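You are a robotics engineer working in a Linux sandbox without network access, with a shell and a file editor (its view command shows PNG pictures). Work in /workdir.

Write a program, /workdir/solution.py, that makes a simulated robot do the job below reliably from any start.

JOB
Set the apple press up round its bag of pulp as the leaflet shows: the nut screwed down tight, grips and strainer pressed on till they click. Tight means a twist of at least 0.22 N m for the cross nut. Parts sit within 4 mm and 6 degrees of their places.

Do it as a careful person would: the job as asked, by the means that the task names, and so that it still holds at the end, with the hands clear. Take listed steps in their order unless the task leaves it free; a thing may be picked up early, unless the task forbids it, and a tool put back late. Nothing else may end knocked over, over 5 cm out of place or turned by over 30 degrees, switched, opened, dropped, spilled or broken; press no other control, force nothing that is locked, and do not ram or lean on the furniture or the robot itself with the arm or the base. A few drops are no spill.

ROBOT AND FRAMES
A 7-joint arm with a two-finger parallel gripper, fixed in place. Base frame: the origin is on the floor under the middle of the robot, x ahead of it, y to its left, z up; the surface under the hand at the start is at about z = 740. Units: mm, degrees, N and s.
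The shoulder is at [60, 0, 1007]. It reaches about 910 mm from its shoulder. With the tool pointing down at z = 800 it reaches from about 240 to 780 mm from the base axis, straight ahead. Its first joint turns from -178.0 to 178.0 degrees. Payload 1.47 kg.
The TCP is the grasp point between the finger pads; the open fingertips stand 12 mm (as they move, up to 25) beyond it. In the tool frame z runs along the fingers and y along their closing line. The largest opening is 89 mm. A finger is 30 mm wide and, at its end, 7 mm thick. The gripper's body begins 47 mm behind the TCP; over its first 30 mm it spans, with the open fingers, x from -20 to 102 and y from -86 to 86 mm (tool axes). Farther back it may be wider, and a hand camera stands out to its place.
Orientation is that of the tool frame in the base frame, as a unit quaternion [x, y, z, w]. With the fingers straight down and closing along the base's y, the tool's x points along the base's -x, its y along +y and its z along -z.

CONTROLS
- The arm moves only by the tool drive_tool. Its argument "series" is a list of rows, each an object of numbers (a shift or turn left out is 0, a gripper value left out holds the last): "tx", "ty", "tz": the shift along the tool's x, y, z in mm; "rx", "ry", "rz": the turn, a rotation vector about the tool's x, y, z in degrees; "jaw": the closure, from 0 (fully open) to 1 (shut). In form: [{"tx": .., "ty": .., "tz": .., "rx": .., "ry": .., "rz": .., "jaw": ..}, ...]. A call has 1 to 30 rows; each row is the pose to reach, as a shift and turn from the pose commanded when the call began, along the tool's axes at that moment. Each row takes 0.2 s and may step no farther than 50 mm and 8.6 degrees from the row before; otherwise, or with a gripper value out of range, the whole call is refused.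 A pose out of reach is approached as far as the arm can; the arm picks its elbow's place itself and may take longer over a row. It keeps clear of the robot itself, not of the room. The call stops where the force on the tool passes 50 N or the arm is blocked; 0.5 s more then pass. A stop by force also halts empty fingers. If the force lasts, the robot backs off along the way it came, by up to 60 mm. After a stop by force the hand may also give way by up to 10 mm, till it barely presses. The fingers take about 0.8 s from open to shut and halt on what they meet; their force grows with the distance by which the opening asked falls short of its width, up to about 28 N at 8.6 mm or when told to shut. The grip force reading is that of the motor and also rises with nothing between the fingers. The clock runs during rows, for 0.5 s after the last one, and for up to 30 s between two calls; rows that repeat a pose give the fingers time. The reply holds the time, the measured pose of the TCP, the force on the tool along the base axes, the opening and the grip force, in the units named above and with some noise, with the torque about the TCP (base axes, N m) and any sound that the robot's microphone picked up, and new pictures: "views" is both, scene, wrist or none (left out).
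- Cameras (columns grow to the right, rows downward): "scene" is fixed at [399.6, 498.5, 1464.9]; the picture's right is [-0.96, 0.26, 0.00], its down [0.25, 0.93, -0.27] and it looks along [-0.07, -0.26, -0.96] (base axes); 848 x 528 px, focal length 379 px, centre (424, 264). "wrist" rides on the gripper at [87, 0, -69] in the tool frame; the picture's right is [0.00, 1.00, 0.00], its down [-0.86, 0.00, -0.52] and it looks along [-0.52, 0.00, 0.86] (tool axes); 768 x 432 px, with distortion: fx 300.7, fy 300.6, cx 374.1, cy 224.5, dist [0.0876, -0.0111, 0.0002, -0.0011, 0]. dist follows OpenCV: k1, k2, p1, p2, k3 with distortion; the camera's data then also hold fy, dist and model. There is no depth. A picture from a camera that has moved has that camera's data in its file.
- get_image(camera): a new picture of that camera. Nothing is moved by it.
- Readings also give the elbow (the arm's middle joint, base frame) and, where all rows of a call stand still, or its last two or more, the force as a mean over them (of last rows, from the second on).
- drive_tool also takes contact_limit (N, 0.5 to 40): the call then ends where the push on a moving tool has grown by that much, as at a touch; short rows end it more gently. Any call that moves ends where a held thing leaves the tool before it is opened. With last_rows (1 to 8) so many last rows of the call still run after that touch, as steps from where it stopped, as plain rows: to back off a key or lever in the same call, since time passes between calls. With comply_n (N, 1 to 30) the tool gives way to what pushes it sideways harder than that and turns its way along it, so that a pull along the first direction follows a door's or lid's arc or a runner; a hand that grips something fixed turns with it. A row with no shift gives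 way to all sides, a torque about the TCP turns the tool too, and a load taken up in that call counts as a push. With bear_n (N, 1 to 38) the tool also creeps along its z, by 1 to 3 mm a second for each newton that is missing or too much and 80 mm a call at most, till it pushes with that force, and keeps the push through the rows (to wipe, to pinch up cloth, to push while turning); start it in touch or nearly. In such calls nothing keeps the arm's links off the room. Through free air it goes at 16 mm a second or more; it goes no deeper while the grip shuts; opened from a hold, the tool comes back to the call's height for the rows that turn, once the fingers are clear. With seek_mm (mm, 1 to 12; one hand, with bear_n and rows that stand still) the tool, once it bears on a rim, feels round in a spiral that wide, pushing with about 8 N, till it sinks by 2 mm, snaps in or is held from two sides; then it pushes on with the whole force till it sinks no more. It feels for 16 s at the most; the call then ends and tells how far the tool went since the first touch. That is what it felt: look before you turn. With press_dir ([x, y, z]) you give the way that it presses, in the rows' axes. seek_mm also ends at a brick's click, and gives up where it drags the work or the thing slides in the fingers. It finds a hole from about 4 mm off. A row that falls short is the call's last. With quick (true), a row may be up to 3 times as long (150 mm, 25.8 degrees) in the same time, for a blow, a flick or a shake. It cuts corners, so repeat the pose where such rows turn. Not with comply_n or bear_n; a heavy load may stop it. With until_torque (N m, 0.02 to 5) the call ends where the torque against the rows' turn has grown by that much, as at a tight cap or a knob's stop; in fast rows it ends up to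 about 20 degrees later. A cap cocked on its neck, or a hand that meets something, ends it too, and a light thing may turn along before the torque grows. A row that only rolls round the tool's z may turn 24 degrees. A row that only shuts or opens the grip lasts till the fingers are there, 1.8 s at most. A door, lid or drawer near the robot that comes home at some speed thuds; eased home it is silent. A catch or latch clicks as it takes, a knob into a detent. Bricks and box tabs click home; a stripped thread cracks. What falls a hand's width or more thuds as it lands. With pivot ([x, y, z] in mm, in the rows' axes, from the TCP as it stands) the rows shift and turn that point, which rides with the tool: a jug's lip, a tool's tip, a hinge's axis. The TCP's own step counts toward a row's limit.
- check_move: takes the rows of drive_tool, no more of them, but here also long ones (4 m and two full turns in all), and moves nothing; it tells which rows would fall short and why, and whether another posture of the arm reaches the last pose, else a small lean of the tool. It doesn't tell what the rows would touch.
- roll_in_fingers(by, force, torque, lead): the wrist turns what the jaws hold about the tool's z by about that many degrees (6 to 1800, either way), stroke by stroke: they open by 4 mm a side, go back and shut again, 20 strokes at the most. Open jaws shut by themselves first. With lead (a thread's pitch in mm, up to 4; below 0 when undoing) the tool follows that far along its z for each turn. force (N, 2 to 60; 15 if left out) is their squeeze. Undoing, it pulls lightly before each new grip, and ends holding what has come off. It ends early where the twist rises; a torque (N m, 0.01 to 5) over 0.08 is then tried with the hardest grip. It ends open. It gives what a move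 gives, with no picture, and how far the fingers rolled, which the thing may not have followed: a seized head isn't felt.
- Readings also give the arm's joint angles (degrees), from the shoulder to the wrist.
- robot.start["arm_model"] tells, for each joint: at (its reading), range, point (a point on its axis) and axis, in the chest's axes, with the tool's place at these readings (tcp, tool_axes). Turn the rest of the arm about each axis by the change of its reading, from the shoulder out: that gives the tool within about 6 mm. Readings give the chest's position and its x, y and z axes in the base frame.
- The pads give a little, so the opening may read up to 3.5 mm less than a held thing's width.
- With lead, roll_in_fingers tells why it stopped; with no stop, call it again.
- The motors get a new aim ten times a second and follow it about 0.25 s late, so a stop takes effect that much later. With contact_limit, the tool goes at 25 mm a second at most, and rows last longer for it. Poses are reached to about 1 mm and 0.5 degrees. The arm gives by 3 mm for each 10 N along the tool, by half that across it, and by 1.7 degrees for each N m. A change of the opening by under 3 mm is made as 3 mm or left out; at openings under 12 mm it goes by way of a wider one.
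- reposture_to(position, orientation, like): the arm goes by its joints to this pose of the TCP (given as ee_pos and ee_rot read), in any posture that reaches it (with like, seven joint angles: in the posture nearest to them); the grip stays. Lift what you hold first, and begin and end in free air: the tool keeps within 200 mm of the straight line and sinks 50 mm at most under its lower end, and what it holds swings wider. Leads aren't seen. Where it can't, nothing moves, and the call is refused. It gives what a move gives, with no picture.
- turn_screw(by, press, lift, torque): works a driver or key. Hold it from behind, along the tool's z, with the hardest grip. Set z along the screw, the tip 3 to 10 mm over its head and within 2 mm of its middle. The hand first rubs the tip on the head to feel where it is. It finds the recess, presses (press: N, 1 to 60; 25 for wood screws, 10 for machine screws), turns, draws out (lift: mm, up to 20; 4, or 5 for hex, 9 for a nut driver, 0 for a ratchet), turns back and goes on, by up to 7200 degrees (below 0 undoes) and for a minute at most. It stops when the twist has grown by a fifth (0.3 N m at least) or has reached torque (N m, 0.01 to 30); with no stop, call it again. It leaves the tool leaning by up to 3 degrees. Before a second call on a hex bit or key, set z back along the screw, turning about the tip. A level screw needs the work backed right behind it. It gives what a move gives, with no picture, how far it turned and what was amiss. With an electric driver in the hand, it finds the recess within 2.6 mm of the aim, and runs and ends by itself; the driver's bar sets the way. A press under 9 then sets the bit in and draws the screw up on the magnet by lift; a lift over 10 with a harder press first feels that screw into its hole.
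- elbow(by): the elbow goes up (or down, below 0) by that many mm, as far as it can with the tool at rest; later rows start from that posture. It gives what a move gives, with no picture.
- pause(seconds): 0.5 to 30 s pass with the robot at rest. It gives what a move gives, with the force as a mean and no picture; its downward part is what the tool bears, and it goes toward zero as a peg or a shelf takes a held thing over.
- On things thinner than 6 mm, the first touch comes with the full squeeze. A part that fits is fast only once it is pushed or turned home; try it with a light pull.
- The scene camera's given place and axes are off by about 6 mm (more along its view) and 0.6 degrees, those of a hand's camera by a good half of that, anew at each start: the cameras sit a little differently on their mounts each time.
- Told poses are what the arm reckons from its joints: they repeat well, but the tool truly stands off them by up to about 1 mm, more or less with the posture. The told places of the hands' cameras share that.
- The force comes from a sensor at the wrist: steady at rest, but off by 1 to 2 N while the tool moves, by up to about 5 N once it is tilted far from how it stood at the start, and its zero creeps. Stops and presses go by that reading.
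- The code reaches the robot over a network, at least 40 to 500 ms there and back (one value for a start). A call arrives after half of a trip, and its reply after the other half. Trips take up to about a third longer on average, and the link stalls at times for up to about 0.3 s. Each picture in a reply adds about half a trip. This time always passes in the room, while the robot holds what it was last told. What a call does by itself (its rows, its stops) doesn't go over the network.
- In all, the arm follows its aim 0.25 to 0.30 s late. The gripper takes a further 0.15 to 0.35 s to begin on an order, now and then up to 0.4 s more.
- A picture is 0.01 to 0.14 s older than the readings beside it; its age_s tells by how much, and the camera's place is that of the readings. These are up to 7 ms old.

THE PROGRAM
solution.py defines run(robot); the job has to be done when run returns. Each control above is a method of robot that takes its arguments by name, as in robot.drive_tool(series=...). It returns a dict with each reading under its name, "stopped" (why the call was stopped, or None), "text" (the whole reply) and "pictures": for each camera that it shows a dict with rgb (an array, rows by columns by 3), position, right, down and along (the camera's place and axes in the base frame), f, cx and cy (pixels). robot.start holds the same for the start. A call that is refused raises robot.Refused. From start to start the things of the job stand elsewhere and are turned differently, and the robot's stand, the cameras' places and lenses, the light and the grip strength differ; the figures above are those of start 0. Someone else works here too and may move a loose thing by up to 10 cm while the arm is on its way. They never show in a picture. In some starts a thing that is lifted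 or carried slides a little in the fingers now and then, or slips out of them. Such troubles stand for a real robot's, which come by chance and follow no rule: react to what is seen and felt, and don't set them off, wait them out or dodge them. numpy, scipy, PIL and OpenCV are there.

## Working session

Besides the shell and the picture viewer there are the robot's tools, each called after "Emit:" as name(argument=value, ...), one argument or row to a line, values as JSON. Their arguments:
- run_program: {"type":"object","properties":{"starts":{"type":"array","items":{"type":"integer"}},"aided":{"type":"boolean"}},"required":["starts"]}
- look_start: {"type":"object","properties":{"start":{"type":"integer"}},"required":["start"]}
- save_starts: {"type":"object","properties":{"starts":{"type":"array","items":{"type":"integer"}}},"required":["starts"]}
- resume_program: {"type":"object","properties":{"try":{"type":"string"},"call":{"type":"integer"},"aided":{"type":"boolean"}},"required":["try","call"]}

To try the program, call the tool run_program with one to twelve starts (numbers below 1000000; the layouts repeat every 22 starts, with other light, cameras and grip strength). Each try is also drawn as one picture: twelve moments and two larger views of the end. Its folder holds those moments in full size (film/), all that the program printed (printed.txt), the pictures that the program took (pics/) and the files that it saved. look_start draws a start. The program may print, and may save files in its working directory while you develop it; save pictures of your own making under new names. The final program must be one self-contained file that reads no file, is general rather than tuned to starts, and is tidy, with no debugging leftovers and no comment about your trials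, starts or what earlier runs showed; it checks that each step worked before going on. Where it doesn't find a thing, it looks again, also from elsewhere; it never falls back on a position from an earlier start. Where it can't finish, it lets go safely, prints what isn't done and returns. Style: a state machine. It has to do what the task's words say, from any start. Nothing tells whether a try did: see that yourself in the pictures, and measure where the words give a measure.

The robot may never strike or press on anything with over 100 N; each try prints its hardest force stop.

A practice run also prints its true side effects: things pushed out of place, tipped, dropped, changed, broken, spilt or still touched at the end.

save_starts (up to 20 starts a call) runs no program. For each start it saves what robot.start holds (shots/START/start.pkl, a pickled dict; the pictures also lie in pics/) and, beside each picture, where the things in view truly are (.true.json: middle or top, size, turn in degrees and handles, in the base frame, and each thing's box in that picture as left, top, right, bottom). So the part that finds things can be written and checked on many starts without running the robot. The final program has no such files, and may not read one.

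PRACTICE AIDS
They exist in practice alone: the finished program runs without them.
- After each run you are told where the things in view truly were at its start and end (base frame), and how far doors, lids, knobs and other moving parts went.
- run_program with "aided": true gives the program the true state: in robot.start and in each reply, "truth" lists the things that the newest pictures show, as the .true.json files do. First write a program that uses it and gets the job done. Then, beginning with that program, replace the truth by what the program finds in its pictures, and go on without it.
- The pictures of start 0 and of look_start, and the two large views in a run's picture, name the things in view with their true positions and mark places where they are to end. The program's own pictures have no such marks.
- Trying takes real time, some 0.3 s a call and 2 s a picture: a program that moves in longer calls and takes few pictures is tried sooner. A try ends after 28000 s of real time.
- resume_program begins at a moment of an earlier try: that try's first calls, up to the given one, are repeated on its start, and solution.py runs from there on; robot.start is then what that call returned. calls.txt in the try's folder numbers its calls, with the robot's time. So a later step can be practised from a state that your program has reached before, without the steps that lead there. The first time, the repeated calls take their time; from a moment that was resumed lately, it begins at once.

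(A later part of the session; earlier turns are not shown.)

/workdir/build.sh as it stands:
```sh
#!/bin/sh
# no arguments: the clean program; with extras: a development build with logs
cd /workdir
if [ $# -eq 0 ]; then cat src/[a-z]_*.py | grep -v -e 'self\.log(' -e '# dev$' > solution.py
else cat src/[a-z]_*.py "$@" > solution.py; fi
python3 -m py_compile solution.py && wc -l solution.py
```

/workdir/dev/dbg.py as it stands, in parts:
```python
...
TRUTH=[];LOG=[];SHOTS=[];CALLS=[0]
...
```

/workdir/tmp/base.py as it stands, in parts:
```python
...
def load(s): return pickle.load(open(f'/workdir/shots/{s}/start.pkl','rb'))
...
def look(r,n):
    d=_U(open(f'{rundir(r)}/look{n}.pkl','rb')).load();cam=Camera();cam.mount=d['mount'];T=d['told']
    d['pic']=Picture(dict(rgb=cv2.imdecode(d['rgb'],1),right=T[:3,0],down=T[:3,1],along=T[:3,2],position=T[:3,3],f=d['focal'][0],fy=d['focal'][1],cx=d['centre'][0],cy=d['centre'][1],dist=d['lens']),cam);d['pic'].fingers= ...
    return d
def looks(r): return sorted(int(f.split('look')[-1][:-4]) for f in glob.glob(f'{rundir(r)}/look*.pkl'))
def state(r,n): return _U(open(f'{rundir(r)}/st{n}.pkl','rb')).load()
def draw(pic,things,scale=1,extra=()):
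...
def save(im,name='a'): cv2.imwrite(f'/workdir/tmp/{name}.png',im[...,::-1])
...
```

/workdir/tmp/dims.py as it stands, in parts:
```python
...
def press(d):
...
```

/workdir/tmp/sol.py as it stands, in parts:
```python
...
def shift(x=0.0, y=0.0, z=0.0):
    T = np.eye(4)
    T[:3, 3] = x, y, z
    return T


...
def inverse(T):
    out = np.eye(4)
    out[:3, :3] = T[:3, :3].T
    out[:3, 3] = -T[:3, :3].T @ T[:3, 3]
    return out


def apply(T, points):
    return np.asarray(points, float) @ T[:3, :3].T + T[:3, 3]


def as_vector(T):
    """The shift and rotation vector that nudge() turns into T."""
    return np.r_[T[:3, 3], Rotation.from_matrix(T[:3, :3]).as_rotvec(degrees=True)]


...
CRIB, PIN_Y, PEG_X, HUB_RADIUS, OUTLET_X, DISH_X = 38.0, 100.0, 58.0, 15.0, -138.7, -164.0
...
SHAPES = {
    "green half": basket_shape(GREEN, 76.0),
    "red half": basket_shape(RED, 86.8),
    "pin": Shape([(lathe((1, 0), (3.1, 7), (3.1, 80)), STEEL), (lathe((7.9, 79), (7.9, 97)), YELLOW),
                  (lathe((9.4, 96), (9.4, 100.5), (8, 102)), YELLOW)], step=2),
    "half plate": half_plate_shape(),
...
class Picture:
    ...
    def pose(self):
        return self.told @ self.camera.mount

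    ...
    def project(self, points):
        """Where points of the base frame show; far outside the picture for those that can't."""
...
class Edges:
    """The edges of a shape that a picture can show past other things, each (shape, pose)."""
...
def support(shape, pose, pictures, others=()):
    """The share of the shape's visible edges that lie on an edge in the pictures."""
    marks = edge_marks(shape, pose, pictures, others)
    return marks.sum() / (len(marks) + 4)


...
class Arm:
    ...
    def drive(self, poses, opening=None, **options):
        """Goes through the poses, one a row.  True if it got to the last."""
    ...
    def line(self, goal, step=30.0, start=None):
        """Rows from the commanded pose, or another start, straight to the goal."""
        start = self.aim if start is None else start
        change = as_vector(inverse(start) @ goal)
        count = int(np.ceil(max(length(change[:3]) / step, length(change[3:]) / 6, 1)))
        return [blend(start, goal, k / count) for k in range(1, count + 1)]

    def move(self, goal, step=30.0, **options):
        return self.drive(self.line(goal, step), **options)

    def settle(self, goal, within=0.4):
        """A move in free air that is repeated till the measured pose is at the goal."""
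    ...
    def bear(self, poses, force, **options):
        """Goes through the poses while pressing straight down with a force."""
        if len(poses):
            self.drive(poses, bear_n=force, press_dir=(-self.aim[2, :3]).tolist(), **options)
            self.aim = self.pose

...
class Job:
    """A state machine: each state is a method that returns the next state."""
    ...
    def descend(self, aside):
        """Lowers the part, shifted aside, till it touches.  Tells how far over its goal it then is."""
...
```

View /workdir/tmp/a.png

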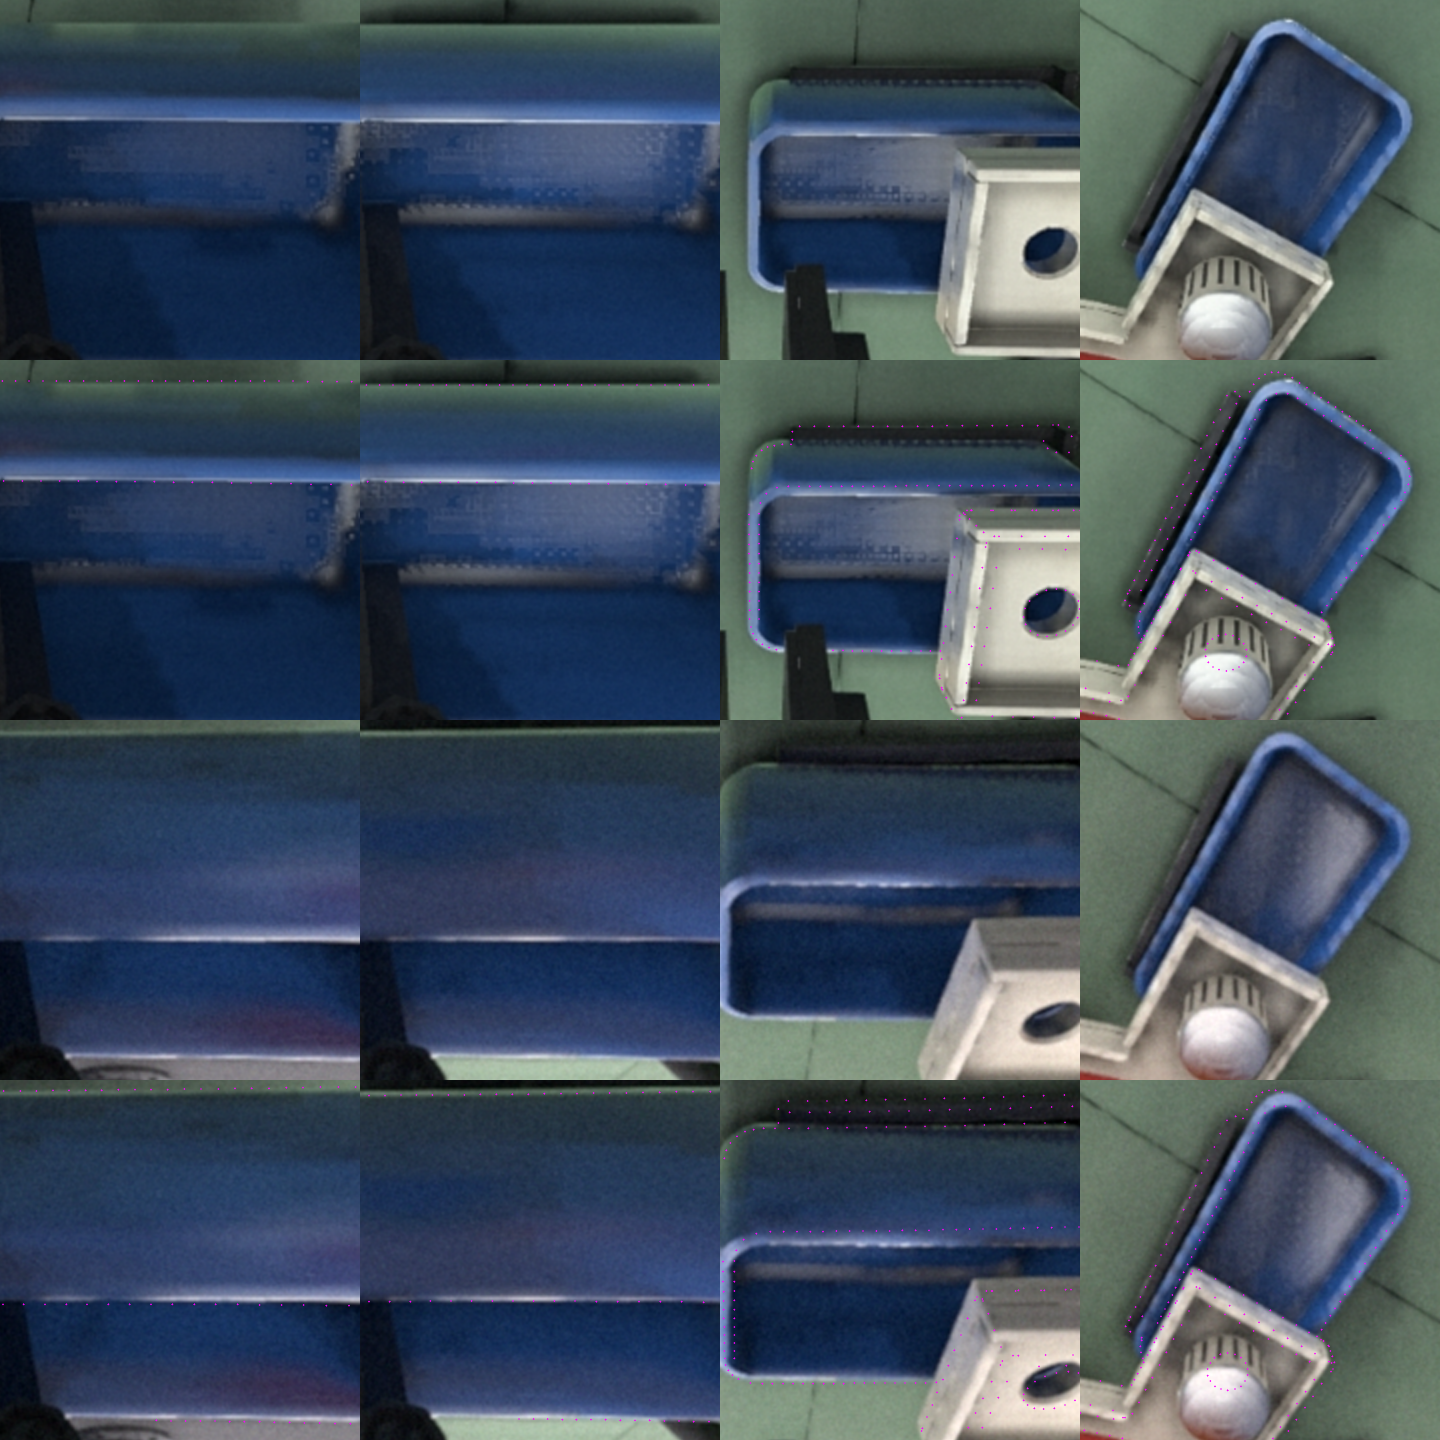

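```bash
cd /workdir; grep -n "left the fingers" runs/041_start137/log.txt; awk '/plan grip/{f=1} f' runs/041_start137/log.txt | grep -v '^      look' | cut -c1-230 | head -120
```

```text
332:   TROUBLE it left the fingers
561:   TROUBLE it left the fingers
   plan grip fit it 3.34 [370.9 -168.2 750.9] [-2.1 0.0 18.3] [0.77 -0.64]
approach #689 t1580 w2378 ODD [-17.6 -10.2  16.2 108.3   2.8  81.7  -1.7]
   seen 0.92 [1.2 0.2 0.1]
grasp #694 t1591 w2388
   grasp 24.10 24.00 [0.08 -0.86 0.39 0.18 0.14 -0.10] [0.7 -1.7 0.4]
lift #698 t1598 w2392
   lifted 24.10 [0.7 -2.0 -0.2] [0.22 0.10 0.19]
   hold 0.81 0.03 [-0.1 -0.0 -1.3 0.1 -0.5 0.1]
carry #701 t1602 w2397
   low way 61
      drive_tool.heard: thud
      STOP drive_tool: stopped in row 10: the held thing left the tool; the commanded pose is now the measured one
   TROUBLE it left the fingers
recover #705 t1613 w2408
search #708 t1618 w2411
   hunt grip [644.6 -67.7 758.8] [914. -62. 751.] [-1.  0.  0.] [ 21.61   0.5  198.24   0.2    0.09   0.02] [914. -62. 751.] [ 0.94 -0.34  0.02] [ 21.46   0.5  204.17   0.23  -0.47   0.  ]
   hint [914. -62. 751.] [ 25.59   0.55 218.43   0.16   0.04   0.02] [914. -61. 751.] [ 23.26   0.53 213.75   0.16   0.01   0.02] [908. -61. 754.] [ 21.11   0.58 142.35   0.25  -1.04   0.  ]
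   hunt grip [913.5 -61.6 758.8] [914. -62. 751.] [ 0.71 -0.71  0.  ] [ 19.     0.42 115.2    0.67   0.04   0.02] [914. -62. 753.] [ 0.67 -0.74  0.05] [ 18.21   0.42 120.13   0.66   0.65   0.  ]
   hint [913. -61. 751.] [ 46.29   0.59 236.56   0.36  -0.02   0.  ] [913. -62. 751.] [ 45.21   0.6  235.15   0.31   0.07   0.02] [913. -62. 751.] [ 44.79   0.59 236.73   0.34  -0.29   0.  ]
   hunt grip [470.4 30.9 1008.5] [570. -91. 751.] [-1.  0. -0.] [ 2.1   0.65 25.46 -0.02 -0.    0.02] [582. -94. 761.] [ 0.  0. -1.] [ 1.89  0.6  24.14  0.   -0.    0.02]
   searched []
plan #777 t1845 w2783
   plan grip fit it 4.33 [497.6 -486.1 751.2] [4.8 -0.0 16.7] [-0.94 -0.34]
approach #777 t1845 w2784
   seen 0.88 [0.02 0.45 -0.02]
grasp #781 t1884 w2805
   grasp 24.10 24.00 [0.50 0.25 -0.31 -0.15 0.09 -0.15] [-0.50 -0.70 0.80]
lift #785 t1891 w2809
   lifted 24.10 [-0.50 -0.80 0.70] [0.16 -0.05 0.03]
   hold 0.68 0 [0.10 0.05 0.12 -0.00 -0.95 -0.02]
carry #788 t1894 w2814
   low way 90
line_up #801 t1926 w2844
   hold 0.68 0 [0.09 -0.12 0.03 0.06 -0.66 -0.16]
   press [-0.3 -1.6 0.4 -0.0 0.0 0.2]
   frame [-0.8 1.1 259.8 0.1 0.0 128.0] [0.74 0.17 -0.00 -0.00 -0.00 -0.19]
lower #805 t1931 w2850
   lowered 0 1.40 True [0.00 0.00]
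release #806 t1937 w2857
inspect #808 t1940 w2860
   press [-0.2 -1.4 0.6 -0.0 0.1 0.1]
   placed 0.69 [0.2 0.4 1.6 0.2 -1.7 0.0]
press_home #809 t1941 w2862
   press [-0.57 -0.48 -0.11 0.05 0.05 0.01]
   touch [0.3 0.9 2.1] [0.10 -0.80 0.80]
      drive_tool.heard: snap
   pushed [0.0 -0.2 -9.9] [0.10 0.72 0.76] [-1.6 -0.9 16.6] snap
inspect #826 t1967 w2892
   press [-0.38 -0.70 -0.48 0.01 0.03 -0.08]
   placed 0.89 [-0.6 -0.5 1.7 0.2 -0.2 0.0]
   nut back 0.67
plan #827 t1968 w2895
   TROUBLE no grasp fits
recover #827 t1968 w2917
search #829 t1995 w2930
   hunt grip [569.9 -91.1 758.8] [ 438. -293.  752.] [-0.86 -0.5  -0.03] [ 2.34  0.6  26.4   0.05  1.35  0.  ] [ 437. -294.  751.] [ 0.62  0.78 -0.03] [ 1.96  0.57 24.68  0.04  0.27  0.  ]
   hunt grip [437.7 -292.9 758.8] [658. -23. 759.] [-0.91 -0.26  0.32] [ 1.85  0.55 31.33 -0.    1.98  0.  ] [663. -17. 755.] [-0.42 -0.89 -0.16] [ 1.61  0.51 30.46  0.01  2.12  0.  ]
   hunt grip [657.5 -22.9 758.8] [914. -62. 751.] [0.97 0.26 0.  ] [ 45.32   0.52 240.84   0.44   0.22   0.02] [913. -62. 752.] [0.97 0.24 0.02] [ 42.57   0.52 247.36   0.44   0.46   0.  ]
   hunt grip [913.8 -62.2 758.8] [911. -62. 762.] [-0.67 -0.23  0.71] [ 15.     0.45 100.21   0.54  -0.92   0.  ] [911. -62. 762.] [-0.28 -0.59  0.75] [14.75  0.45 93.42  0.59 -1.03  0.  ]
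   searched [('grip', 1)]
plan #884 t2200 w3197
   TROUBLE it isn't in view
recover #884 t2200 w3197
search #886 t2229 w3211
   hint [913. -62. 751.] [ 45.22   0.59 227.45   0.36   0.19   0.  ] [914. -62. 751.] [ 45.06   0.6  227.49   0.32   0.04   0.02] [913. -62. 751.] [ 44.2    0.59 227.9    0.35  -0.16   0.  ]
   hunt grip [913.4 -61.7 758.8] [909. -63. 760.] [-0.54  0.69  0.47] [17.03  0.44 91.71  0.76 -0.03  0.  ] [909. -63. 760.] [-0.34  0.81  0.48] [16.46  0.44 91.16  0.73  0.36  0.  ]
   hint [914. -62. 751.] [ 33.17   0.55 194.8    0.33   0.01   0.02] [914. -62. 751.] [ 32.64   0.54 190.85   0.38   0.05   0.  ] [914. -62. 751.] [ 31.73   0.54 191.88   0.33   0.01   0.02]
   hunt grip [493.8 -1.9 1033.6] [421.   9. 755.] [ 0.95 -0.08 -0.3 ] [ 3.06  0.61 43.54 -0.01  0.74  0.  ] [423.  15. 765.] [0.22 0.39 0.89] [ 3.02  0.61 40.73 -0.    0.72  0.  ]
   searched []
plan #939 t2392 w3449
   TROUBLE no grasp fits
recover #939 t2392 w3461
search #941 t2426 w3478
   hunt grip [421.3 9.4 1033.6] [649. -50. 751.] [ 1. -0.  0.] [ 2.21  0.61 27.64 -0.    0.    0.02] [647. -51. 756.] [ 0.98 -0.01  0.19] [ 2.05  0.6  28.16 -0.    1.38  0.  ]
   hunt grip [648.8 -49.9 758.8] [914. -62. 751.] [ 1. -0.  0.] [ 76.28   0.56 291.69   0.59   0.25   0.02] [913. -62. 751.] [ 0.99 -0.11  0.02] [ 72.82   0.55 298.64   0.6    0.23   0.  ]
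   hunt grip [913.8 -61.9 758.8] [914. -62. 751.] [ 0.71 -0.71  0.  ] [ 20.13   0.41 119.16   0.71   0.04   0.02] [914. -62. 753.] [ 0.79 -0.61  0.04] [ 18.95   0.42 123.31   0.69   0.94   0.  ]
   hint [913. -61. 752.] [ 29.3    0.54 184.82   0.35   0.19   0.  ] [913. -61. 752.] [ 28.99   0.53 182.66   0.36   0.82   0.  ] [914. -62. 751.] [ 28.93   0.53 185.83   0.32  -0.05   0.02]
   hunt grip [520.2 -18.9 1033.6] [641. -13. 754.] [-0.68  0.72 -0.15] [ 4.    0.61 59.26 -0.02  1.64  0.  ] [641. -13. 751.] [-0.71  0.71  0.  ] [ 3.96  0.6  54.49 -0.01  0.    0.02]
   searched []
plan #1006 t2652 w3827
   TROUBLE no grasp fits
recover #1006 t2652 w3842
search #1008 t2686 w3857
   hunt grip [641.3 -13.1 758.8] [914. -62. 751.] [0.97 0.26 0.  ] [105.57   0.61 320.94   0.64   0.08   0.02] [914. -62. 751.] [0.95 0.3  0.03] [102.03   0.6  330.45   0.66  -0.24   0.  ]
   hunt grip [914.2 -62.4 758.8] [914. -62. 751.] [ 0.71 -0.71 -0.  ] [ 12.65   0.37 113.93   0.54   0.04   0.02] [915. -62. 756.] [ 0.72 -0.62 -0.31] [ 11.82   0.36 123.03   0.55   1.52   0.  ]
   hint [914. -62. 751.] [ 39.96   0.57 223.54   0.31   0.05   0.02] [914. -62. 751.] [ 39.8    0.57 226.88   0.35  -0.32   0.  ] [914. -62. 751.] [ 38.95   0.57 220.33   0.31   0.02   0.02]
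   hunt grip [493.8 -1.9 1033.6] [644. -12. 755.] [-0.68  0.72 -0.14] [ 4.01  0.6  56.85 -0.    2.51  0.  ] [643. -18. 753.] [ 0.95 -0.3  -0.12] [ 3.35  0.61 49.47 -0.02  1.13  0.  ]
   searched []
plan #1060 t2869 w4136
   plan grip drag it 0 [644.3 -12.4 755.0] [-7.9 9.0 -0.0] [-0.01 0.23]
approach #1060 t2869 w4147
      drive_tool.out of reach, approached as far as the arm can: row 6 (row 6: the arm is stretched; short by 38.0 mm and 0.0 degrees)
   TROUBLE the arm was stopped on its way
recover #1063 t2909 w4168
      drive_tool.out of reach, approached as far as the arm can: row 3 (row 3: the arm is stretched; short by 8.0 mm and 0.0 degrees)
search #1066 t2913 w4170
   hunt grip [644.3 -12.4 758.8] [914. -62. 751.] [1. 0. 0.] [ 39.09   0.53 224.07   0.37   0.1    0.02] [914. -62. 751.] [1.   0.01 0.02] [ 38.4    0.53 233.64   0.39   0.23   0.  ]
   hunt grip [914.4 -62.3 758.8] [913. -62. 765.] [0.12 0.53 0.84] [14.8   0.45 91.9   0.58  1.61  0.  ] [914. -62. 755.] [ 0.72 -0.7   0.02] [ 14.77   0.4  112.33   0.62   4.06   0.  ]
   hint [914. -62. 751.] [ 25.71   0.51 185.57   0.3   -0.02   0.02] [914. -62. 751.] [ 23.15   0.5  173.46   0.29   0.02   0.02] [910. -60. 756.] [ 19.94   0.49 168.92   0.3    4.81   0.  ]
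   hunt grip [493.8 -1.9 1033.6] [644. -15. 751.] [ 0.26 -0.97  0.  ] [ 4.71  0.66 53.08 -0.01  0.    0.02] [644. -15. 753.] [ 0.36 -0.93 -0.04] [ 4.57  0.67 54.59 -0.01  1.29  0.  ]
   searched []
plan #1120 t3094 w4448
   TROUBLE no grasp fits
recover #1120 t3094 w4463
search #1122 t3127 w4480
   hunt grip [644.1 -15.1 758.8] [913. -62. 752.] [0.95 0.3  0.02] [ 41.46   0.54 232.     0.4    0.68   0.  ] [913. -62. 752.] [ 0.97 -0.24  0.01] [ 41.36   0.55 231.11   0.4    0.71   0.  ]
   hunt grip [913.0 -62.1 758.8] [914. -62. 751.] [ 0.87 -0.5  -0.  ] [ 20.63   0.45 113.22   0.64   0.04   0.02] [913. -62. 755.] [ 0.9  -0.43  0.09] [ 20.04   0.44 118.76   0.69   2.5    0.  ]
   hint [910. -59. 757.] [ 33.34   0.54 191.35   0.4    4.58   0.  ] [911. -60. 755.] [ 33.26   0.55 189.96   0.39   3.67   0.  ] [914. -62. 751.] [ 32.13   0.55 191.98   0.32   0.03   0.02]
   hunt grip [493.8 -1.9 1033.6] [644. -15. 751.] [ 0.26 -0.97 -0.  ] [ 4.12  0.62 52.21 -0.    0.    0.02] [644. -15. 751.] [ 0.26 -0.97 -0.01] [ 3.92  0.62 52.43 -0.    0.62  0.  ]
   searched []
plan #1174 t3310 w4760
   TROUBLE no grasp fits
recover #1174 t3310 w4773
search #1176 t3344 w4787
   hunt grip [644.4 -14.6 758.8] [914. -62. 751.] [-1. -0.  0.] [ 29.33   0.51 214.76   0.29   0.11   0.02] [914. -62. 751.] [0.87 0.5  0.  ] [ 29.07   0.51 215.32   0.28   0.1    0.02]
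   hunt grip [914.0 -62.1 758.8] [914. -62. 762.] [ 0.47 -0.28  0.84] [14.34  0.45 93.7   0.6  -1.41  0.  ] [914. -62. 751.] [ 0.87 -0.5   0.  ] [ 13.53   0.38 111.68   0.54   0.02   0.02]
   hint [913. -62. 751.] [ 47.3    0.61 230.15   0.32   0.13   0.02] [913. -62. 751.] [ 46.87   0.61 228.65   0.32   0.09   0.02] [913. -61. 751.] [ 46.73   0.6  228.05   0.36  -0.03   0.  ]
   hunt grip [493.8 -1.9 1033.6] [647. -32. 764.] [-0.29  0.19  0.94] [ 3.29  0.61 46.   -0.01 -0.05  0.  ] [644. -15. 751.] [ 0.26 -0.97 -0.  ] [ 2.97  0.57 49.09 -0.01  0.    0.  ]
   searched []
plan #1228 t3518 w5031
```

View /workdir/runs/041_start137/film.png

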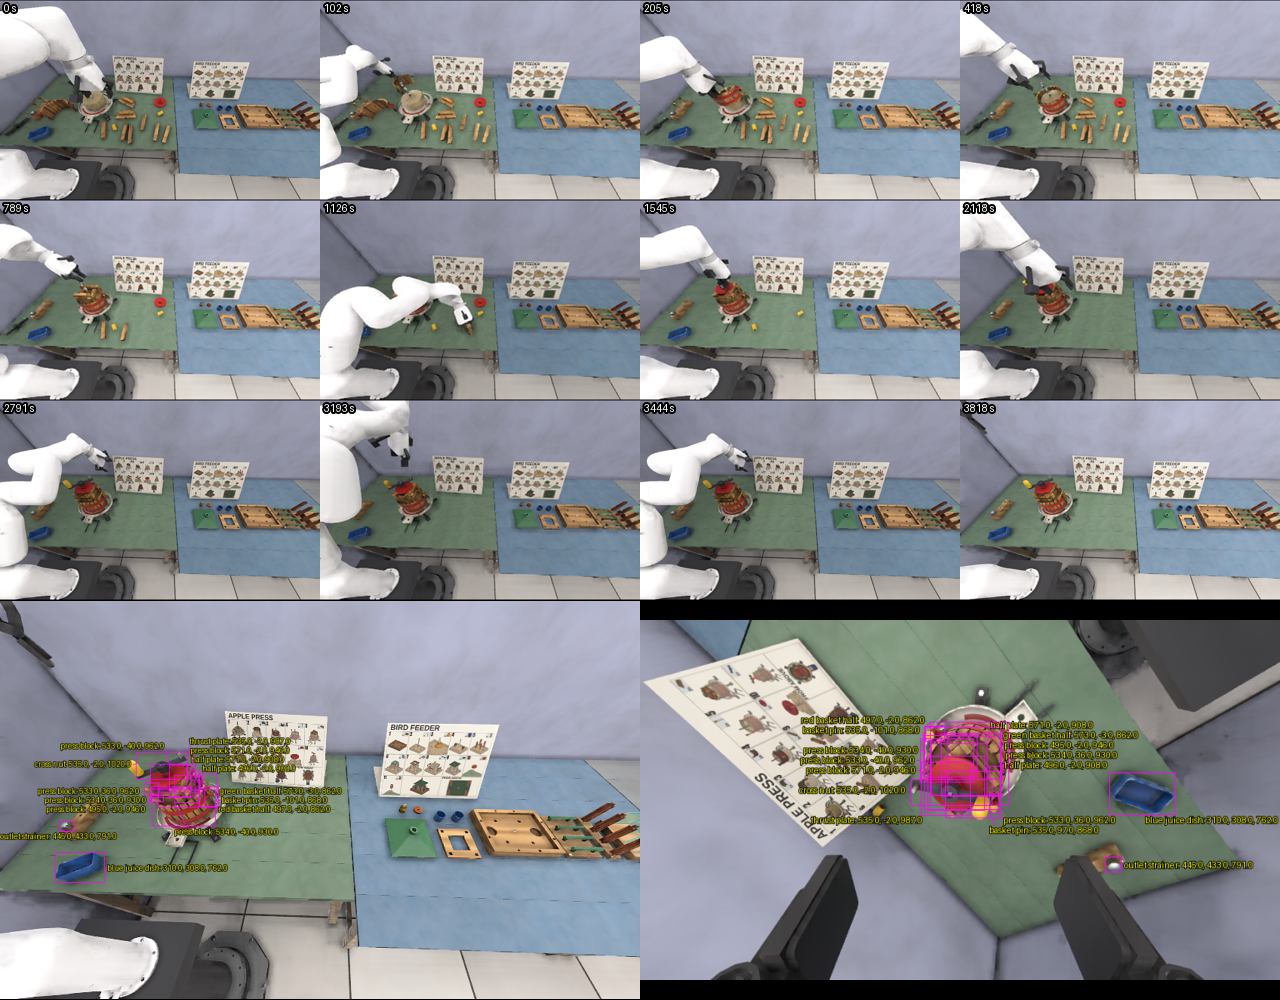

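```bash
cd /workdir; grep -n -B6 "hunt grip \[91" runs/041_start137/log.txt | grep look | head -12; cd tmp; python3 - <<'E'
from base import *
s=state('041_start137',827);site=s['d']['site']
print(as_vector(site.press.pose),site.low,site.high)
print([ (apply(T,sh.corners).round().tolist()) for sh,T in site.fixtures[1:]])
print(looks('041_start137')[-110:-60])
E
```

```text
571-      look 735
572-      look 738
573-      look 741
575-      look 744
576-      look 748
641-      look 868
642-      look 872
643-      look 876
645-      look 880
646-      look 884
655-      look 897
656-      look 900
[535.27  -1.89 738.78   0.     0.     0.07] [-295. -601.] [401. 599.]
[[[915.0, -143.0, 739.0], [729.0, -144.0, 739.0], [726.0, -183.0, 739.0], [727.0, -351.0, 739.0], [784.0, -405.0, 739.0], [805.0, -408.0, 739.0], [934.0, -407.0, 739.0], [934.0, -209.0, 739.0], [1055.0, -143.0, 1009.0], [869.0, -143.0, 1009.0], [866.0, -183.0, 1009.0], [867.0, -351.0, 1009.0], [924.0, -404.0, 1009.0], [945.0, -407.0, 1009.0], [1074.0, -407.0, 1009.0], [1074.0, -209.0, 1009.0]]]
[906, 910, 915, 918, 921, 924, 927, 930, 933, 936, 939, 944, 947, 950, 953, 956, 960, 964, 968, 972, 976, 981, 984, 987, 990, 993, 997, 1000, 1003, 1006, 1011, 1015, 1019, 1023, 1027, 1031, 1036, 1039, 1042, 1045, 1048, 1051, 1054, 1057, 1060, 1070, 1074, 1078, 1082, 1086]
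```

```bash
cd /workdir/tmp; cat > tg.py <<'E'
from base import *
ims=[]
for n in (735,738,741,744,748,872):
    d=look('041_start137',n);pic=d['pic']
    c=pic.project(np.array([914,-62,751.]));h=75;s=3
    x0,y0=np.clip(c.astype(int)-h,0,[768-2*h,432-2*h])
    im=draw(pic,[],s)[y0*s:(y0+2*h)*s,x0*s:(x0+2*h)*s]
    ims.append(im)
save(np.vstack([np.hstack(ims[:3]),np.hstack(ims[3:])]))
E
OMP_NUM_THREADS=1 python3 tg.py
```

```text
(no output)
```

View /workdir/tmp/a.png

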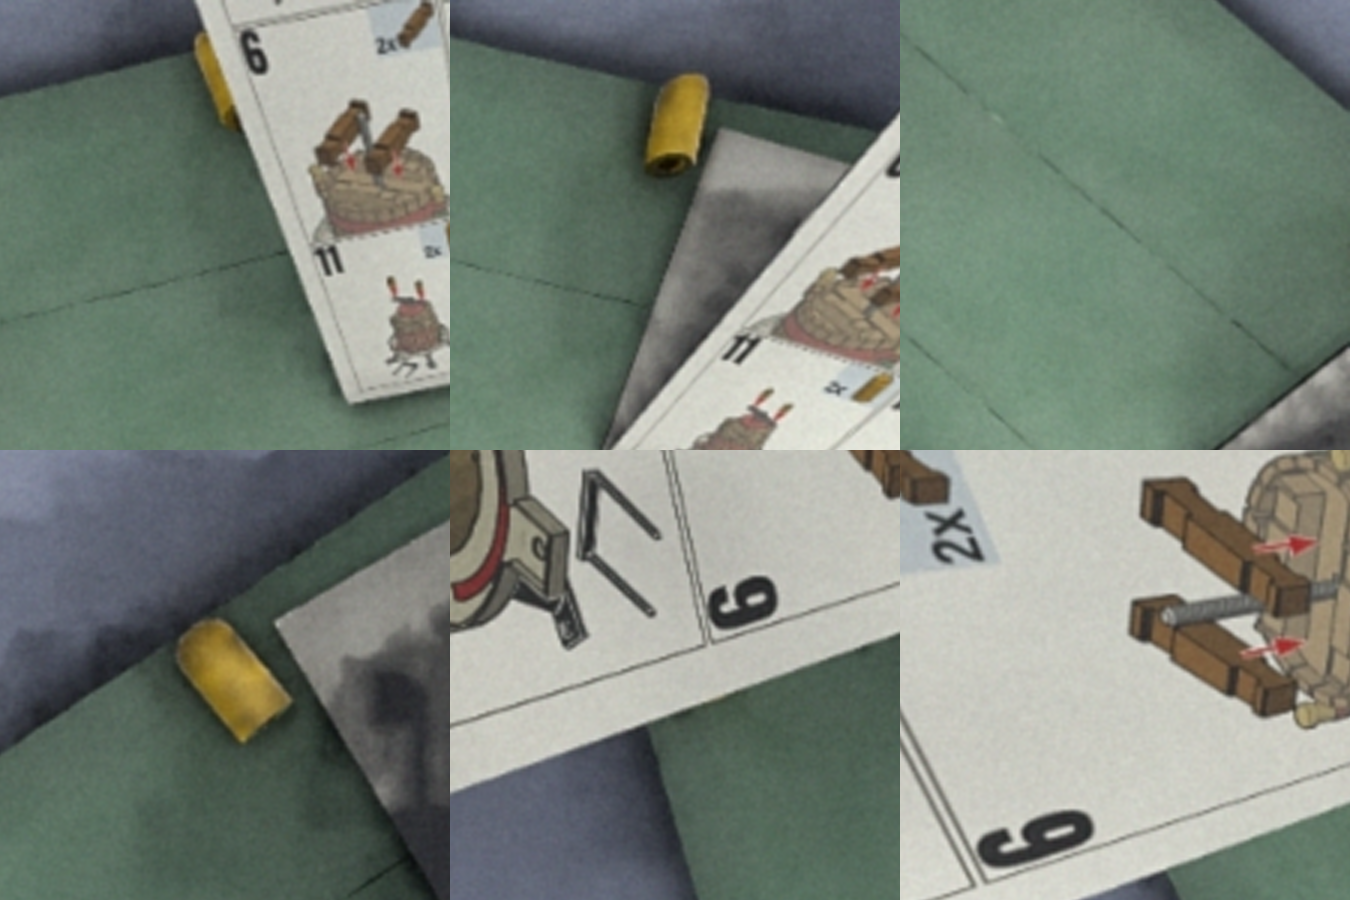

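```bash
cd /workdir; python3 - <<'E'
import json
d=json.load(open('shots/0/pics/000_scene.true.json'))
print(d.keys()); print([t for t in d['things'] if 'dish' in t['name']])
E
for s in 138 139 142 143; do awk '/plan dish/{f=1} /plan strainer/{f=0} f' runs/041_start$s/log.txt | grep -e lowered -e pushed; done; for s in 125 128 132; do awk '/plan dish/{f=1} /plan strainer/{f=0} f' runs/038_start$s/log.txt | grep -e lowered -e pushed; done
```

```text
dict_keys(['time_s', 'things'])
[{'name': 'blue juice dish', 'centre': [199.0, 344.0, 762.0], 'size': [56.0, 100.0, 44.0], 'yaw': 48.0, 'tilt': 0, 'foot_top_z': [740.0, 784.0], 'box': [475, 234, 535, 284]}]
   lowered 0 6.27 True [0.00 0.00]
   pushed 6.17 [-2.4 0.2 6.6]
   lowered 1 1.56 True [-0.90 0.08]
   lowered 0 7.43 True [0.00 0.00]
   pushed 7.33 [-1.3 -0.8 5.8]
   lowered 1 -0.59 True [-0.78 -0.45]
   lowered 0 4.78 True [0.00 0.00]
   pushed 4.98 [-1.8 -1.1 5.9]
   lowered 1 -0.83 True [-0.77 -0.46]
   lowered 0 7.04 True [0.00 0.00]
   pushed 6.94 [-1.7 -1.0 7.3]
   lowered 1 0.67 True [-0.78 -0.46]
   lowered 0 6.13 True [0.00 0.00]
   pushed 5.03 [-0.60 0.20 -0.20]
   lowered 1 5.99 True [0.00 0.00]
   pushed 5.79 [-1.6 0.9 5.4]
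   lowered 2 6.47 True [-0.78 0.44]
   pushed 6.27 [-1.1 0.0 6.0]
   lowered 3 0.46 True [1.4 0.0]
   lowered 0 5.78 True [0.00 0.00]
   pushed 5.78 [-1.4 2.1 8.0]
   lowered 1 0.91 True [-0.50 0.75]
   lowered 0 6.82 True [0.00 0.00]
   pushed 6.72 [-1.8 0.7 5.7]
   lowered 1 7.14 True [-0.84 0.32]
   pushed 7.04 [-1.6 0.5 5.9]
   lowered 2 2.74 True [-1.7 0.6]
```

```bash
cd /workdir; ls runs/041_start134/st6[6-9]*; cat > dev/x.py <<'E'
RESUME=('/workdir/runs/041_start134/st680.pkl','lower')
def _lower(self):
    arm=self.arm;P=self.drift@self.site.press.pose
    def rep(n):
        self.log(n,as_vector(inverse(P@shift(DISH_X))@arm.pose@self.hold)[:3].round(2).tolist(),'aim',as_vector(inverse(P@shift(DISH_X))@arm.aim@self.hold)[:3].round(2).tolist(),'F',(arm.force-idle[0])@P[:3,:3],'T',(arm.torque-idle[1])@P[:3,:3],str(arm.stopped)[:70],self.robot.clock)
    idle=(arm.force,arm.torque)
    h=self.descend(np.zeros(2));rep('down')
    start=arm.aim
    for side in (1,-1,1):
        goal=shift(*P[:3,1]*5*side)@start;goal[2,3]=arm.aim[2,3]
        arm.bear(arm.line(goal,0.4),2.5,contact_limit=4);rep('sweep')
        arm.look();self.log([ (t['centre'],t['yaw'],t['tilt']) for t in TRUTH if 'dish' in t['name']])
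    arm.bear(arm.line(shift(*P[:3,1]*-1.5)@arm.aim,0.4),2.5);rep('back')
    for side in (1,-1):
        goal=shift(*P[:3,0]*5*side)@arm.aim
        arm.bear(arm.line(goal,0.4),2.5,contact_limit=4);rep('sweepx')
        arm.look();self.log([ (t['centre'],t['yaw'],t['tilt']) for t in TRUTH if 'dish' in t['name']])
    return None
Job.lower=_lower
E
./build.sh dev/dbg.py dev/x.py; sed -n '676,684p' runs/041_start134/calls.txt | cut -c1-200
```

```text
runs/041_start134/st667.pkl
runs/041_start134/st680.pkl
runs/041_start134/st684.pkl
runs/041_start134/st696.pkl
2684 solution.py
676 1424.5 s drive_tool
677 1426.2 s drive_tool
678 1427.2 s drive_tool
679 1428.2 s drive_tool
680 1431.4 s drive_tool
681 1433.8 s drive_tool
682 1435.2 s drive_tool
683 1437.2 s drive_tool
684 1438.0 s drive_tool
```

Emit:
resume_program(
  try="041_start134",
  call=680,
  aided=true,
)

```text
start 134: the program ran to its end; ended at 1450 s after 14 calls; force stops 0; side effects: press dish is still touched; picture: runs/042_start134/film.png
truly, at the start (base frame, mm): half plate middle [474.0, -255.0, 758.0], turned -78.0 degrees; half plate middle [593.0, -278.0, 758.0], turned -78.0 degrees; press block middle [263.0, -519.0, 752.0], turned 81.0 degrees; press block middle [327.0, -103.0, 752.0], turned 121.0 degrees; press block middle [341.0, -239.0, 752.0], turned -80.0 degrees; press block middle [336.0, -361.0, 752.0], turned -2.0 degrees; press block middle [365.0, -424.0, 752.0], turned 178.0 degrees; press block middle [402.0, -568.0, 752.0], turned -70.0 degrees; thrust plate middle [524.0, -461.0, 753.0], turned 129.0 degrees; blue juice dish middle [614.0, 263.0, 762.0], turned 95.0 degrees; green basket half middle [690.0, 107.0, 792.0], turned -167.0 degrees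; red basket half middle [393.0, 182.0, 792.0], turned 142.0 degrees; basket pin middle [499.0, 383.0, 795.0], turned -90.0 degrees; basket pin middle [554.0, 383.0, 795.0], turned -90.0 degrees; cross nut middle [335.0, 379.0, 755.0], turned 37.0 degrees; outlet strainer middle [445.0, 383.0, 791.0], turned -90.0 degrees
truly, at the end (base frame, mm): half plate middle [573.0, -52.0, 908.0], turned -89.0 degrees; half plate middle [498.0, -54.0, 908.0], turned 91.0 degrees; press block middle [536.0, -92.0, 962.0], turned -179.0 degrees; press block middle [534.0, -16.0, 962.0], turned -178.0 degrees; press block middle [573.0, -53.0, 946.0], turned -89.0 degrees; press block middle [536.0, -91.0, 930.0], turned 1.0 degrees; press block middle [497.0, -55.0, 946.0], turned -89.0 degrees; press block middle [535.0, -15.0, 930.0], turned 1.0 degrees; thrust plate middle [535.0, -52.0, 987.0], turned 167.0 degrees; blue juice dish middle [369.0, -52.0, 762.0], turned 90.0 degrees; green basket half middle [573.0, -52.0, 862.0], turned -90.0 degrees; red basket half middle [497.0, -53.0, 862.0], turned 90.0 degrees; basket pin middle [536.0, -152.0, 868.0], turned 135.0 degrees; cross nut middle [535.0, -52.0, 1020.0], turned -40.0 degrees; outlet strainer middle [445.0, 383.0, 791.0], turned -90.0 degrees; yellow grip middle [579.0, -90.0, 1042.0], turned -146.0 degrees
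```

```bash
cd /workdir; cut -c1-330 runs/042_start134/log.txt
```

```text
lower #680 t0 w1061
   down [-0.34, -0.78, -1.77] aim [-0.0, -0.0, -1.84] F [0.00 0.20 0.60] T [-0.02 0.02 0.00] stopped in row 14: the force on the tool changed by as much as was ask 1436.90
   sweep [-0.14, 0.02, -1.87] aim [-0.14, 0.02, -1.87] F [-0.0 -0.2 1.5] T [-0.05 0.05 -0.01] stopped in row 3: the force on the tool changed by as much as was aske 1438.10
      look 683
   [([371.0, -51.0, 762.0], 90.0, 0)]
   sweep [-0.22, -0.23, -1.95] aim [-0.22, -0.23, -1.95] F [0.8 0.2 1.5] T [-0.02 0.00 0.04] stopped in row 3: the force on the tool changed by as much as was aske 1440.20
      look 685
   [([371.0, -51.0, 762.0], 90.0, 0)]
   sweep [-0.22, -0.03, -1.95] aim [-0.22, -0.03, -1.95] F [1.0 -0.2 1.1] T [-0.04 -0.01 0.00] stopped in row 3: the force on the tool changed by as much as was aske 1442.70
      look 687
   [([371.0, -51.0, 762.0], 90.0, 0)]
   back [-0.41, -1.45, -1.94] aim [-0.41, -1.45, -1.94] F [0.2 1.0 1.5] T [0.01 0.01 0.06] None 1445.20
   sweepx [-0.52, -1.63, -1.95] aim [-0.52, -1.63, -1.95] F [0.3 -0.0 1.6] T [-0.04 0.04 0.05] stopped in row 3: the force on the tool changed by as much as was aske 1446.30
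      look 690
   [([371.0, -52.0, 762.0], 90.0, 0)]
   sweepx [-2.22, -1.22, -1.75] aim [-2.22, -1.22, -1.75] F [0.9 -0.2 1.3] T [-0.05 0.00 0.05] stopped in row 7: the force on the tool changed by as much as was aske 1449.30
      look 692
   [([369.0, -52.0, 762.0], 90.0, 0)]
```

```bash
cd /workdir; cat > dev/x.py <<'E'
RESUME=('/workdir/runs/041_start134/st680.pkl','lower')
def _lower(self):
    arm=self.arm;P=self.drift@self.site.press.pose
    def rep(n):
        self.log(n,as_vector(inverse(P@shift(DISH_X))@arm.pose@self.hold)[:3].round(2).tolist(),'aim',as_vector(inverse(P@shift(DISH_X))@arm.aim@self.hold)[:3].round(2).tolist(),'F',(arm.force-idle[0])@P[:3,:3],'T',(arm.torque-idle[1])@P[:3,:3],str(arm.stopped)[:20],self.robot.clock)
    def tr():
        arm.look();self.log([ (t['centre'],t['yaw'],t['tilt']) for t in TRUTH if 'dish' in t['name']])
    top=arm.aim
    for aside in ((0,0),(0,2.5),(0,-3),(-1,-1),(1.5,-1)):
        arm.settle(top)
        idle=(arm.force,arm.torque)
        h=self.descend(np.array(aside,float));rep(f'DOWN {aside}');tr()
        arm.drive([shift(z=-2) @ arm.aim] * 3);rep('push')
        start=shift(z=1.5)@arm.pose
        arm.drive([start]*2);rep('up')
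        for way in ((0,1,0),(0,-1,0),(1,0,0))[:3 if aside==(0,0) else 2]:
            arm.move(shift(*P[:3,:3]@way*5)@start,0.6,contact_limit=3);rep(f'probe {way}')
            arm.drive([start]*2)
        tr()
        arm.move(shift(z=top[2,3]-arm.aim[2,3])@arm.aim,3)
    return None
Job.lower=_lower
E
./build.sh dev/dbg.py dev/x.py
```

```text
2687 solution.py
```

Emit:
resume_program(
  try="041_start134",
  call=680,
  aided=true,
)

```text
start 134: the program ran to its end; ended at 1517 s after 66 calls; force stops 0; side effects: press dish is still touched; picture: runs/043_start134/film.png
truly, at the start (base frame, mm): half plate middle [474.0, -255.0, 758.0], turned -78.0 degrees; half plate middle [593.0, -278.0, 758.0], turned -78.0 degrees; press block middle [263.0, -519.0, 752.0], turned 81.0 degrees; press block middle [327.0, -103.0, 752.0], turned 121.0 degrees; press block middle [341.0, -239.0, 752.0], turned -80.0 degrees; press block middle [336.0, -361.0, 752.0], turned -2.0 degrees; press block middle [365.0, -424.0, 752.0], turned 178.0 degrees; press block middle [402.0, -568.0, 752.0], turned -70.0 degrees; thrust plate middle [524.0, -461.0, 753.0], turned 129.0 degrees; blue juice dish middle [614.0, 263.0, 762.0], turned 95.0 degrees; green basket half middle [690.0, 107.0, 792.0], turned -167.0 degrees; red basket half middle [393.0, 182.0, 792.0], turned 142.0 degrees; basket pin middle [499.0, 383.0, 795.0], turned -90.0 degrees; basket pin middle [554.0, 383.0, 795.0], turned -90.0 degrees; cross nut middle [335.0, 379.0, 755.0], turned 37.0 degrees; outlet strainer middle [445.0, 383.0, 791.0], turned -90.0 degrees
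truly, at the end (base frame, mm): half plate middle [573.0, -52.0, 908.0], turned -89.0 degrees; half plate middle [498.0, -54.0, 908.0], turned 91.0 degrees; press block middle [536.0, -92.0, 962.0], turned -179.0 degrees; press block middle [534.0, -16.0, 962.0], turned -178.0 degrees; press block middle [573.0, -53.0, 946.0], turned -89.0 degrees; press block middle [536.0, -91.0, 930.0], turned 1.0 degrees; press block middle [497.0, -55.0, 946.0], turned -89.0 degrees; press block middle [535.0, -15.0, 930.0], turned 1.0 degrees; thrust plate middle [535.0, -52.0, 987.0], turned 167.0 degrees; blue juice dish middle [373.0, -51.0, 773.0], turned 90.0 degrees; green basket half middle [573.0, -52.0, 862.0], turned -90.0 degrees; red basket half middle [497.0, -53.0, 862.0], turned 90.0 degrees; basket pin middle [536.0, -152.0, 868.0], turned 135.0 degrees; cross nut middle [535.0, -52.0, 1020.0], turned -40.0 degrees; outlet strainer middle [445.0, 383.0, 791.0], turned -90.0 degrees; yellow grip middle [579.0, -90.0, 1042.0], turned -146.0 degrees
```

```bash
cd /workdir; grep -v '^      look' runs/043_start134/log.txt | cut -c1-230
```

```text
lower #680 t0 w2
   DOWN (0, 0) [-0.32, 0.22, 3.95] aim [0.0, 0.0, 3.96] F [2.1 -0.0 0.1] T [0.03 -0.06 0.05] stopped in row 8: th 1437.80
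   [([371.0, -50.0, 768.0], 90.0, 0)]
   push [-0.29, 0.19, 3.69] aim [0.0, 0.0, 1.96] F [-2.0 -1.4 6.9] T [0.16 -0.02 0.06] None 1440.00
   up [-0.27, -0.08, 5.62] aim [-0.29, 0.19, 5.19] F [2.8 -0.0 -0.4] T [0.02 -0.05 0.08] None 1441.00
   probe (0, 1, 0) [-0.21, 5.27, 5.36] aim [-0.29, 5.19, 5.19] F [2.5 -0.0 -0.7] T [0.04 -0.10 0.07] None 1443.40
   probe (0, -1, 0) [-0.08, -4.43, 5.02] aim [-0.29, -4.81, 5.19] F [1.6 0.3 -0.4] T [0.03 -0.02 0.08] None 1446.80
   probe (1, 0, 0) [-0.37, 0.42, 5.12] aim [-0.29, 0.19, 5.19] F [2.2 -0.1 -0.6] T [0.06 -0.03 0.07] stopped in row 4: th 1449.20
   [([372.0, -50.0, 769.0], 90.0, 1)]
   DOWN (0, 2.5) [-0.36, 2.09, 6.72] aim [0.0, 2.5, 6.96] F [-0.10 -0.90 -0.50] T [-0.09 0.03 -0.07] stopped in row 6: th 1457.10
   [([372.0, -48.0, 770.0], 90.0, 1)]
   push [-0.1, 2.21, 5.07] aim [0.0, 2.5, 4.96] F [-1.7 -0.5 0.6] T [-0.01 -0.02 0.02] None 1459.40
   up [-0.06, 1.49, 6.22] aim [-0.1, 2.21, 6.57] F [-0.40 -0.50 -0.60] T [0.01 0.03 -0.02] None 1460.40
   probe (0, 1, 0) [-0.28, 3.4, 5.79] aim [-0.1, 3.61, 6.57] F [-1.0 -1.2 0.2] T [-0.04 -0.02 -0.06] stopped in row 5: th 1462.00
   probe (0, -1, 0) [-0.16, -2.73, 6.53] aim [-0.1, -2.59, 6.57] F [1.4 -0.6 -0.3] T [-0.06 -0.07 -0.09] stopped in row 9: th 1465.60
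   [([372.0, -48.0, 770.0], 90.0, 1)]
   DOWN (0, -3) [-0.12, -3.24, 8.75] aim [-0.0, -3.0, 8.76] F [0.70 -0.10 0.10] T [0.01 -0.04 0.00] stopped in row 5: th 1473.00
   [([372.0, -53.0, 772.0], 90.0, 0)]
   push [-0.2, -3.31, 6.38] aim [-0.0, -3.0, 6.76] F [-1.8 -0.6 0.9] T [-0.01 -0.03 0.00] None 1475.20
   up [-0.17, -3.43, 6.71] aim [-0.2, -3.31, 7.88] F [-1.2 1.3 0.6] T [0.01 0.02 -0.00] None 1476.30
   probe (0, 1, 0) [-0.12, 0.86, 7.35] aim [-0.2, 0.79, 7.88] F [-1.6 -0.6 0.8] T [-0.01 -0.01 0.00] stopped in row 9: th 1479.10
   probe (0, -1, 0) [-0.33, -6.94, 7.25] aim [-0.2, -7.01, 7.88] F [0.80 0.10 0.30] T [-0.01 -0.02 0.01] stopped in row 9: th 1482.50
   [([372.0, -54.0, 771.0], 90.0, 1)]
   DOWN (-1, -1) [0.75, -1.56, 8.34] aim [-1.0, -1.0, 7.56] F [2.6 0.5 1.5] T [0.11 -0.30 -0.01] stopped in row 7: th 1489.30
   [([372.0, -52.0, 773.0], 89.0, 1)]
   push [0.76, -1.32, 7.05] aim [-1.0, -1.0, 5.56] F [1.8 0.9 3.4] T [0.01 -0.45 0.02] None 1491.50
   up [1.76, -1.13, 8.05] aim [0.76, -1.32, 8.55] F [2.3 0.7 1.7] T [0.05 -0.29 0.01] None 1492.50
   probe (0, 1, 0) [1.63, 3.76, 8.61] aim [0.76, 3.68, 8.55] F [2.6 0.4 1.0] T [0.07 -0.26 -0.03] None 1494.90
   probe (0, -1, 0) [1.68, -6.59, 8.38] aim [0.76, -6.32, 8.55] F [2.4 1.1 1.4] T [0.01 -0.25 0.01] None 1498.30
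   [([373.0, -52.0, 773.0], 90.0, 1)]
   DOWN (1.5, -1) [2.56, -0.91, 7.36] aim [1.5, -1.0, 6.76] F [0.30 -0.20 0.20] T [-0.00 -0.06 0.00] stopped in row 7: th 1505.30
   [([374.0, -52.0, 773.0], 90.0, 2)]
   push [1.51, -1.01, 5.84] aim [1.5, -1.0, 4.76] F [-1.2 0.4 2.7] T [-0.06 -0.23 0.01] None 1507.50
   up [1.34, -1.0, 7.45] aim [1.51, -1.01, 7.34] F [-0.80 0.20 0.40] T [-0.02 -0.03 0.00] None 1508.50
   probe (0, 1, 0) [1.54, 3.96, 7.53] aim [1.51, 3.99, 7.34] F [-0.60 -0.60 0.40] T [-0.04 -0.05 -0.07] None 1510.90
   probe (0, -1, 0) [1.53, -5.45, 8.15] aim [1.51, -6.01, 7.34] F [-0.20 0.20 -0.20] T [-0.01 0.00 0.00] None 1514.30
   [([373.0, -52.0, 773.0], 90.0, 2)]
```

```bash
cd /workdir/tmp; cat > td2.py <<'E'
from base import *
ims=[]
for r,n,st in (('041_start134',667,667),('041_start141',679,679)):
    d=look(r,n);pic=d['pic'];m=state(r,st)['d'];sh=SHAPES['dish']
    im=draw(pic,[],2)
    for pose,col in ((d['tool']@m['first_hold'],(255,0,0)),(d['tool']@m['hold'],(255,255,0))):
        for p in Edges(pic,sh,pose).pixels: cv2.circle(im,tuple(((p+.5)*2-.5).round().astype(int)),1,col,-1)
        print(support(sh,pose,[pic]))
    ims.append(im[:760])
save(np.vstack(ims))
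E
OMP_NUM_THREADS=1 python3 td2.py
```

```text
0.5286182113801823
0.7605897463422324
0.27771149082147767
0.8514507598120945
```

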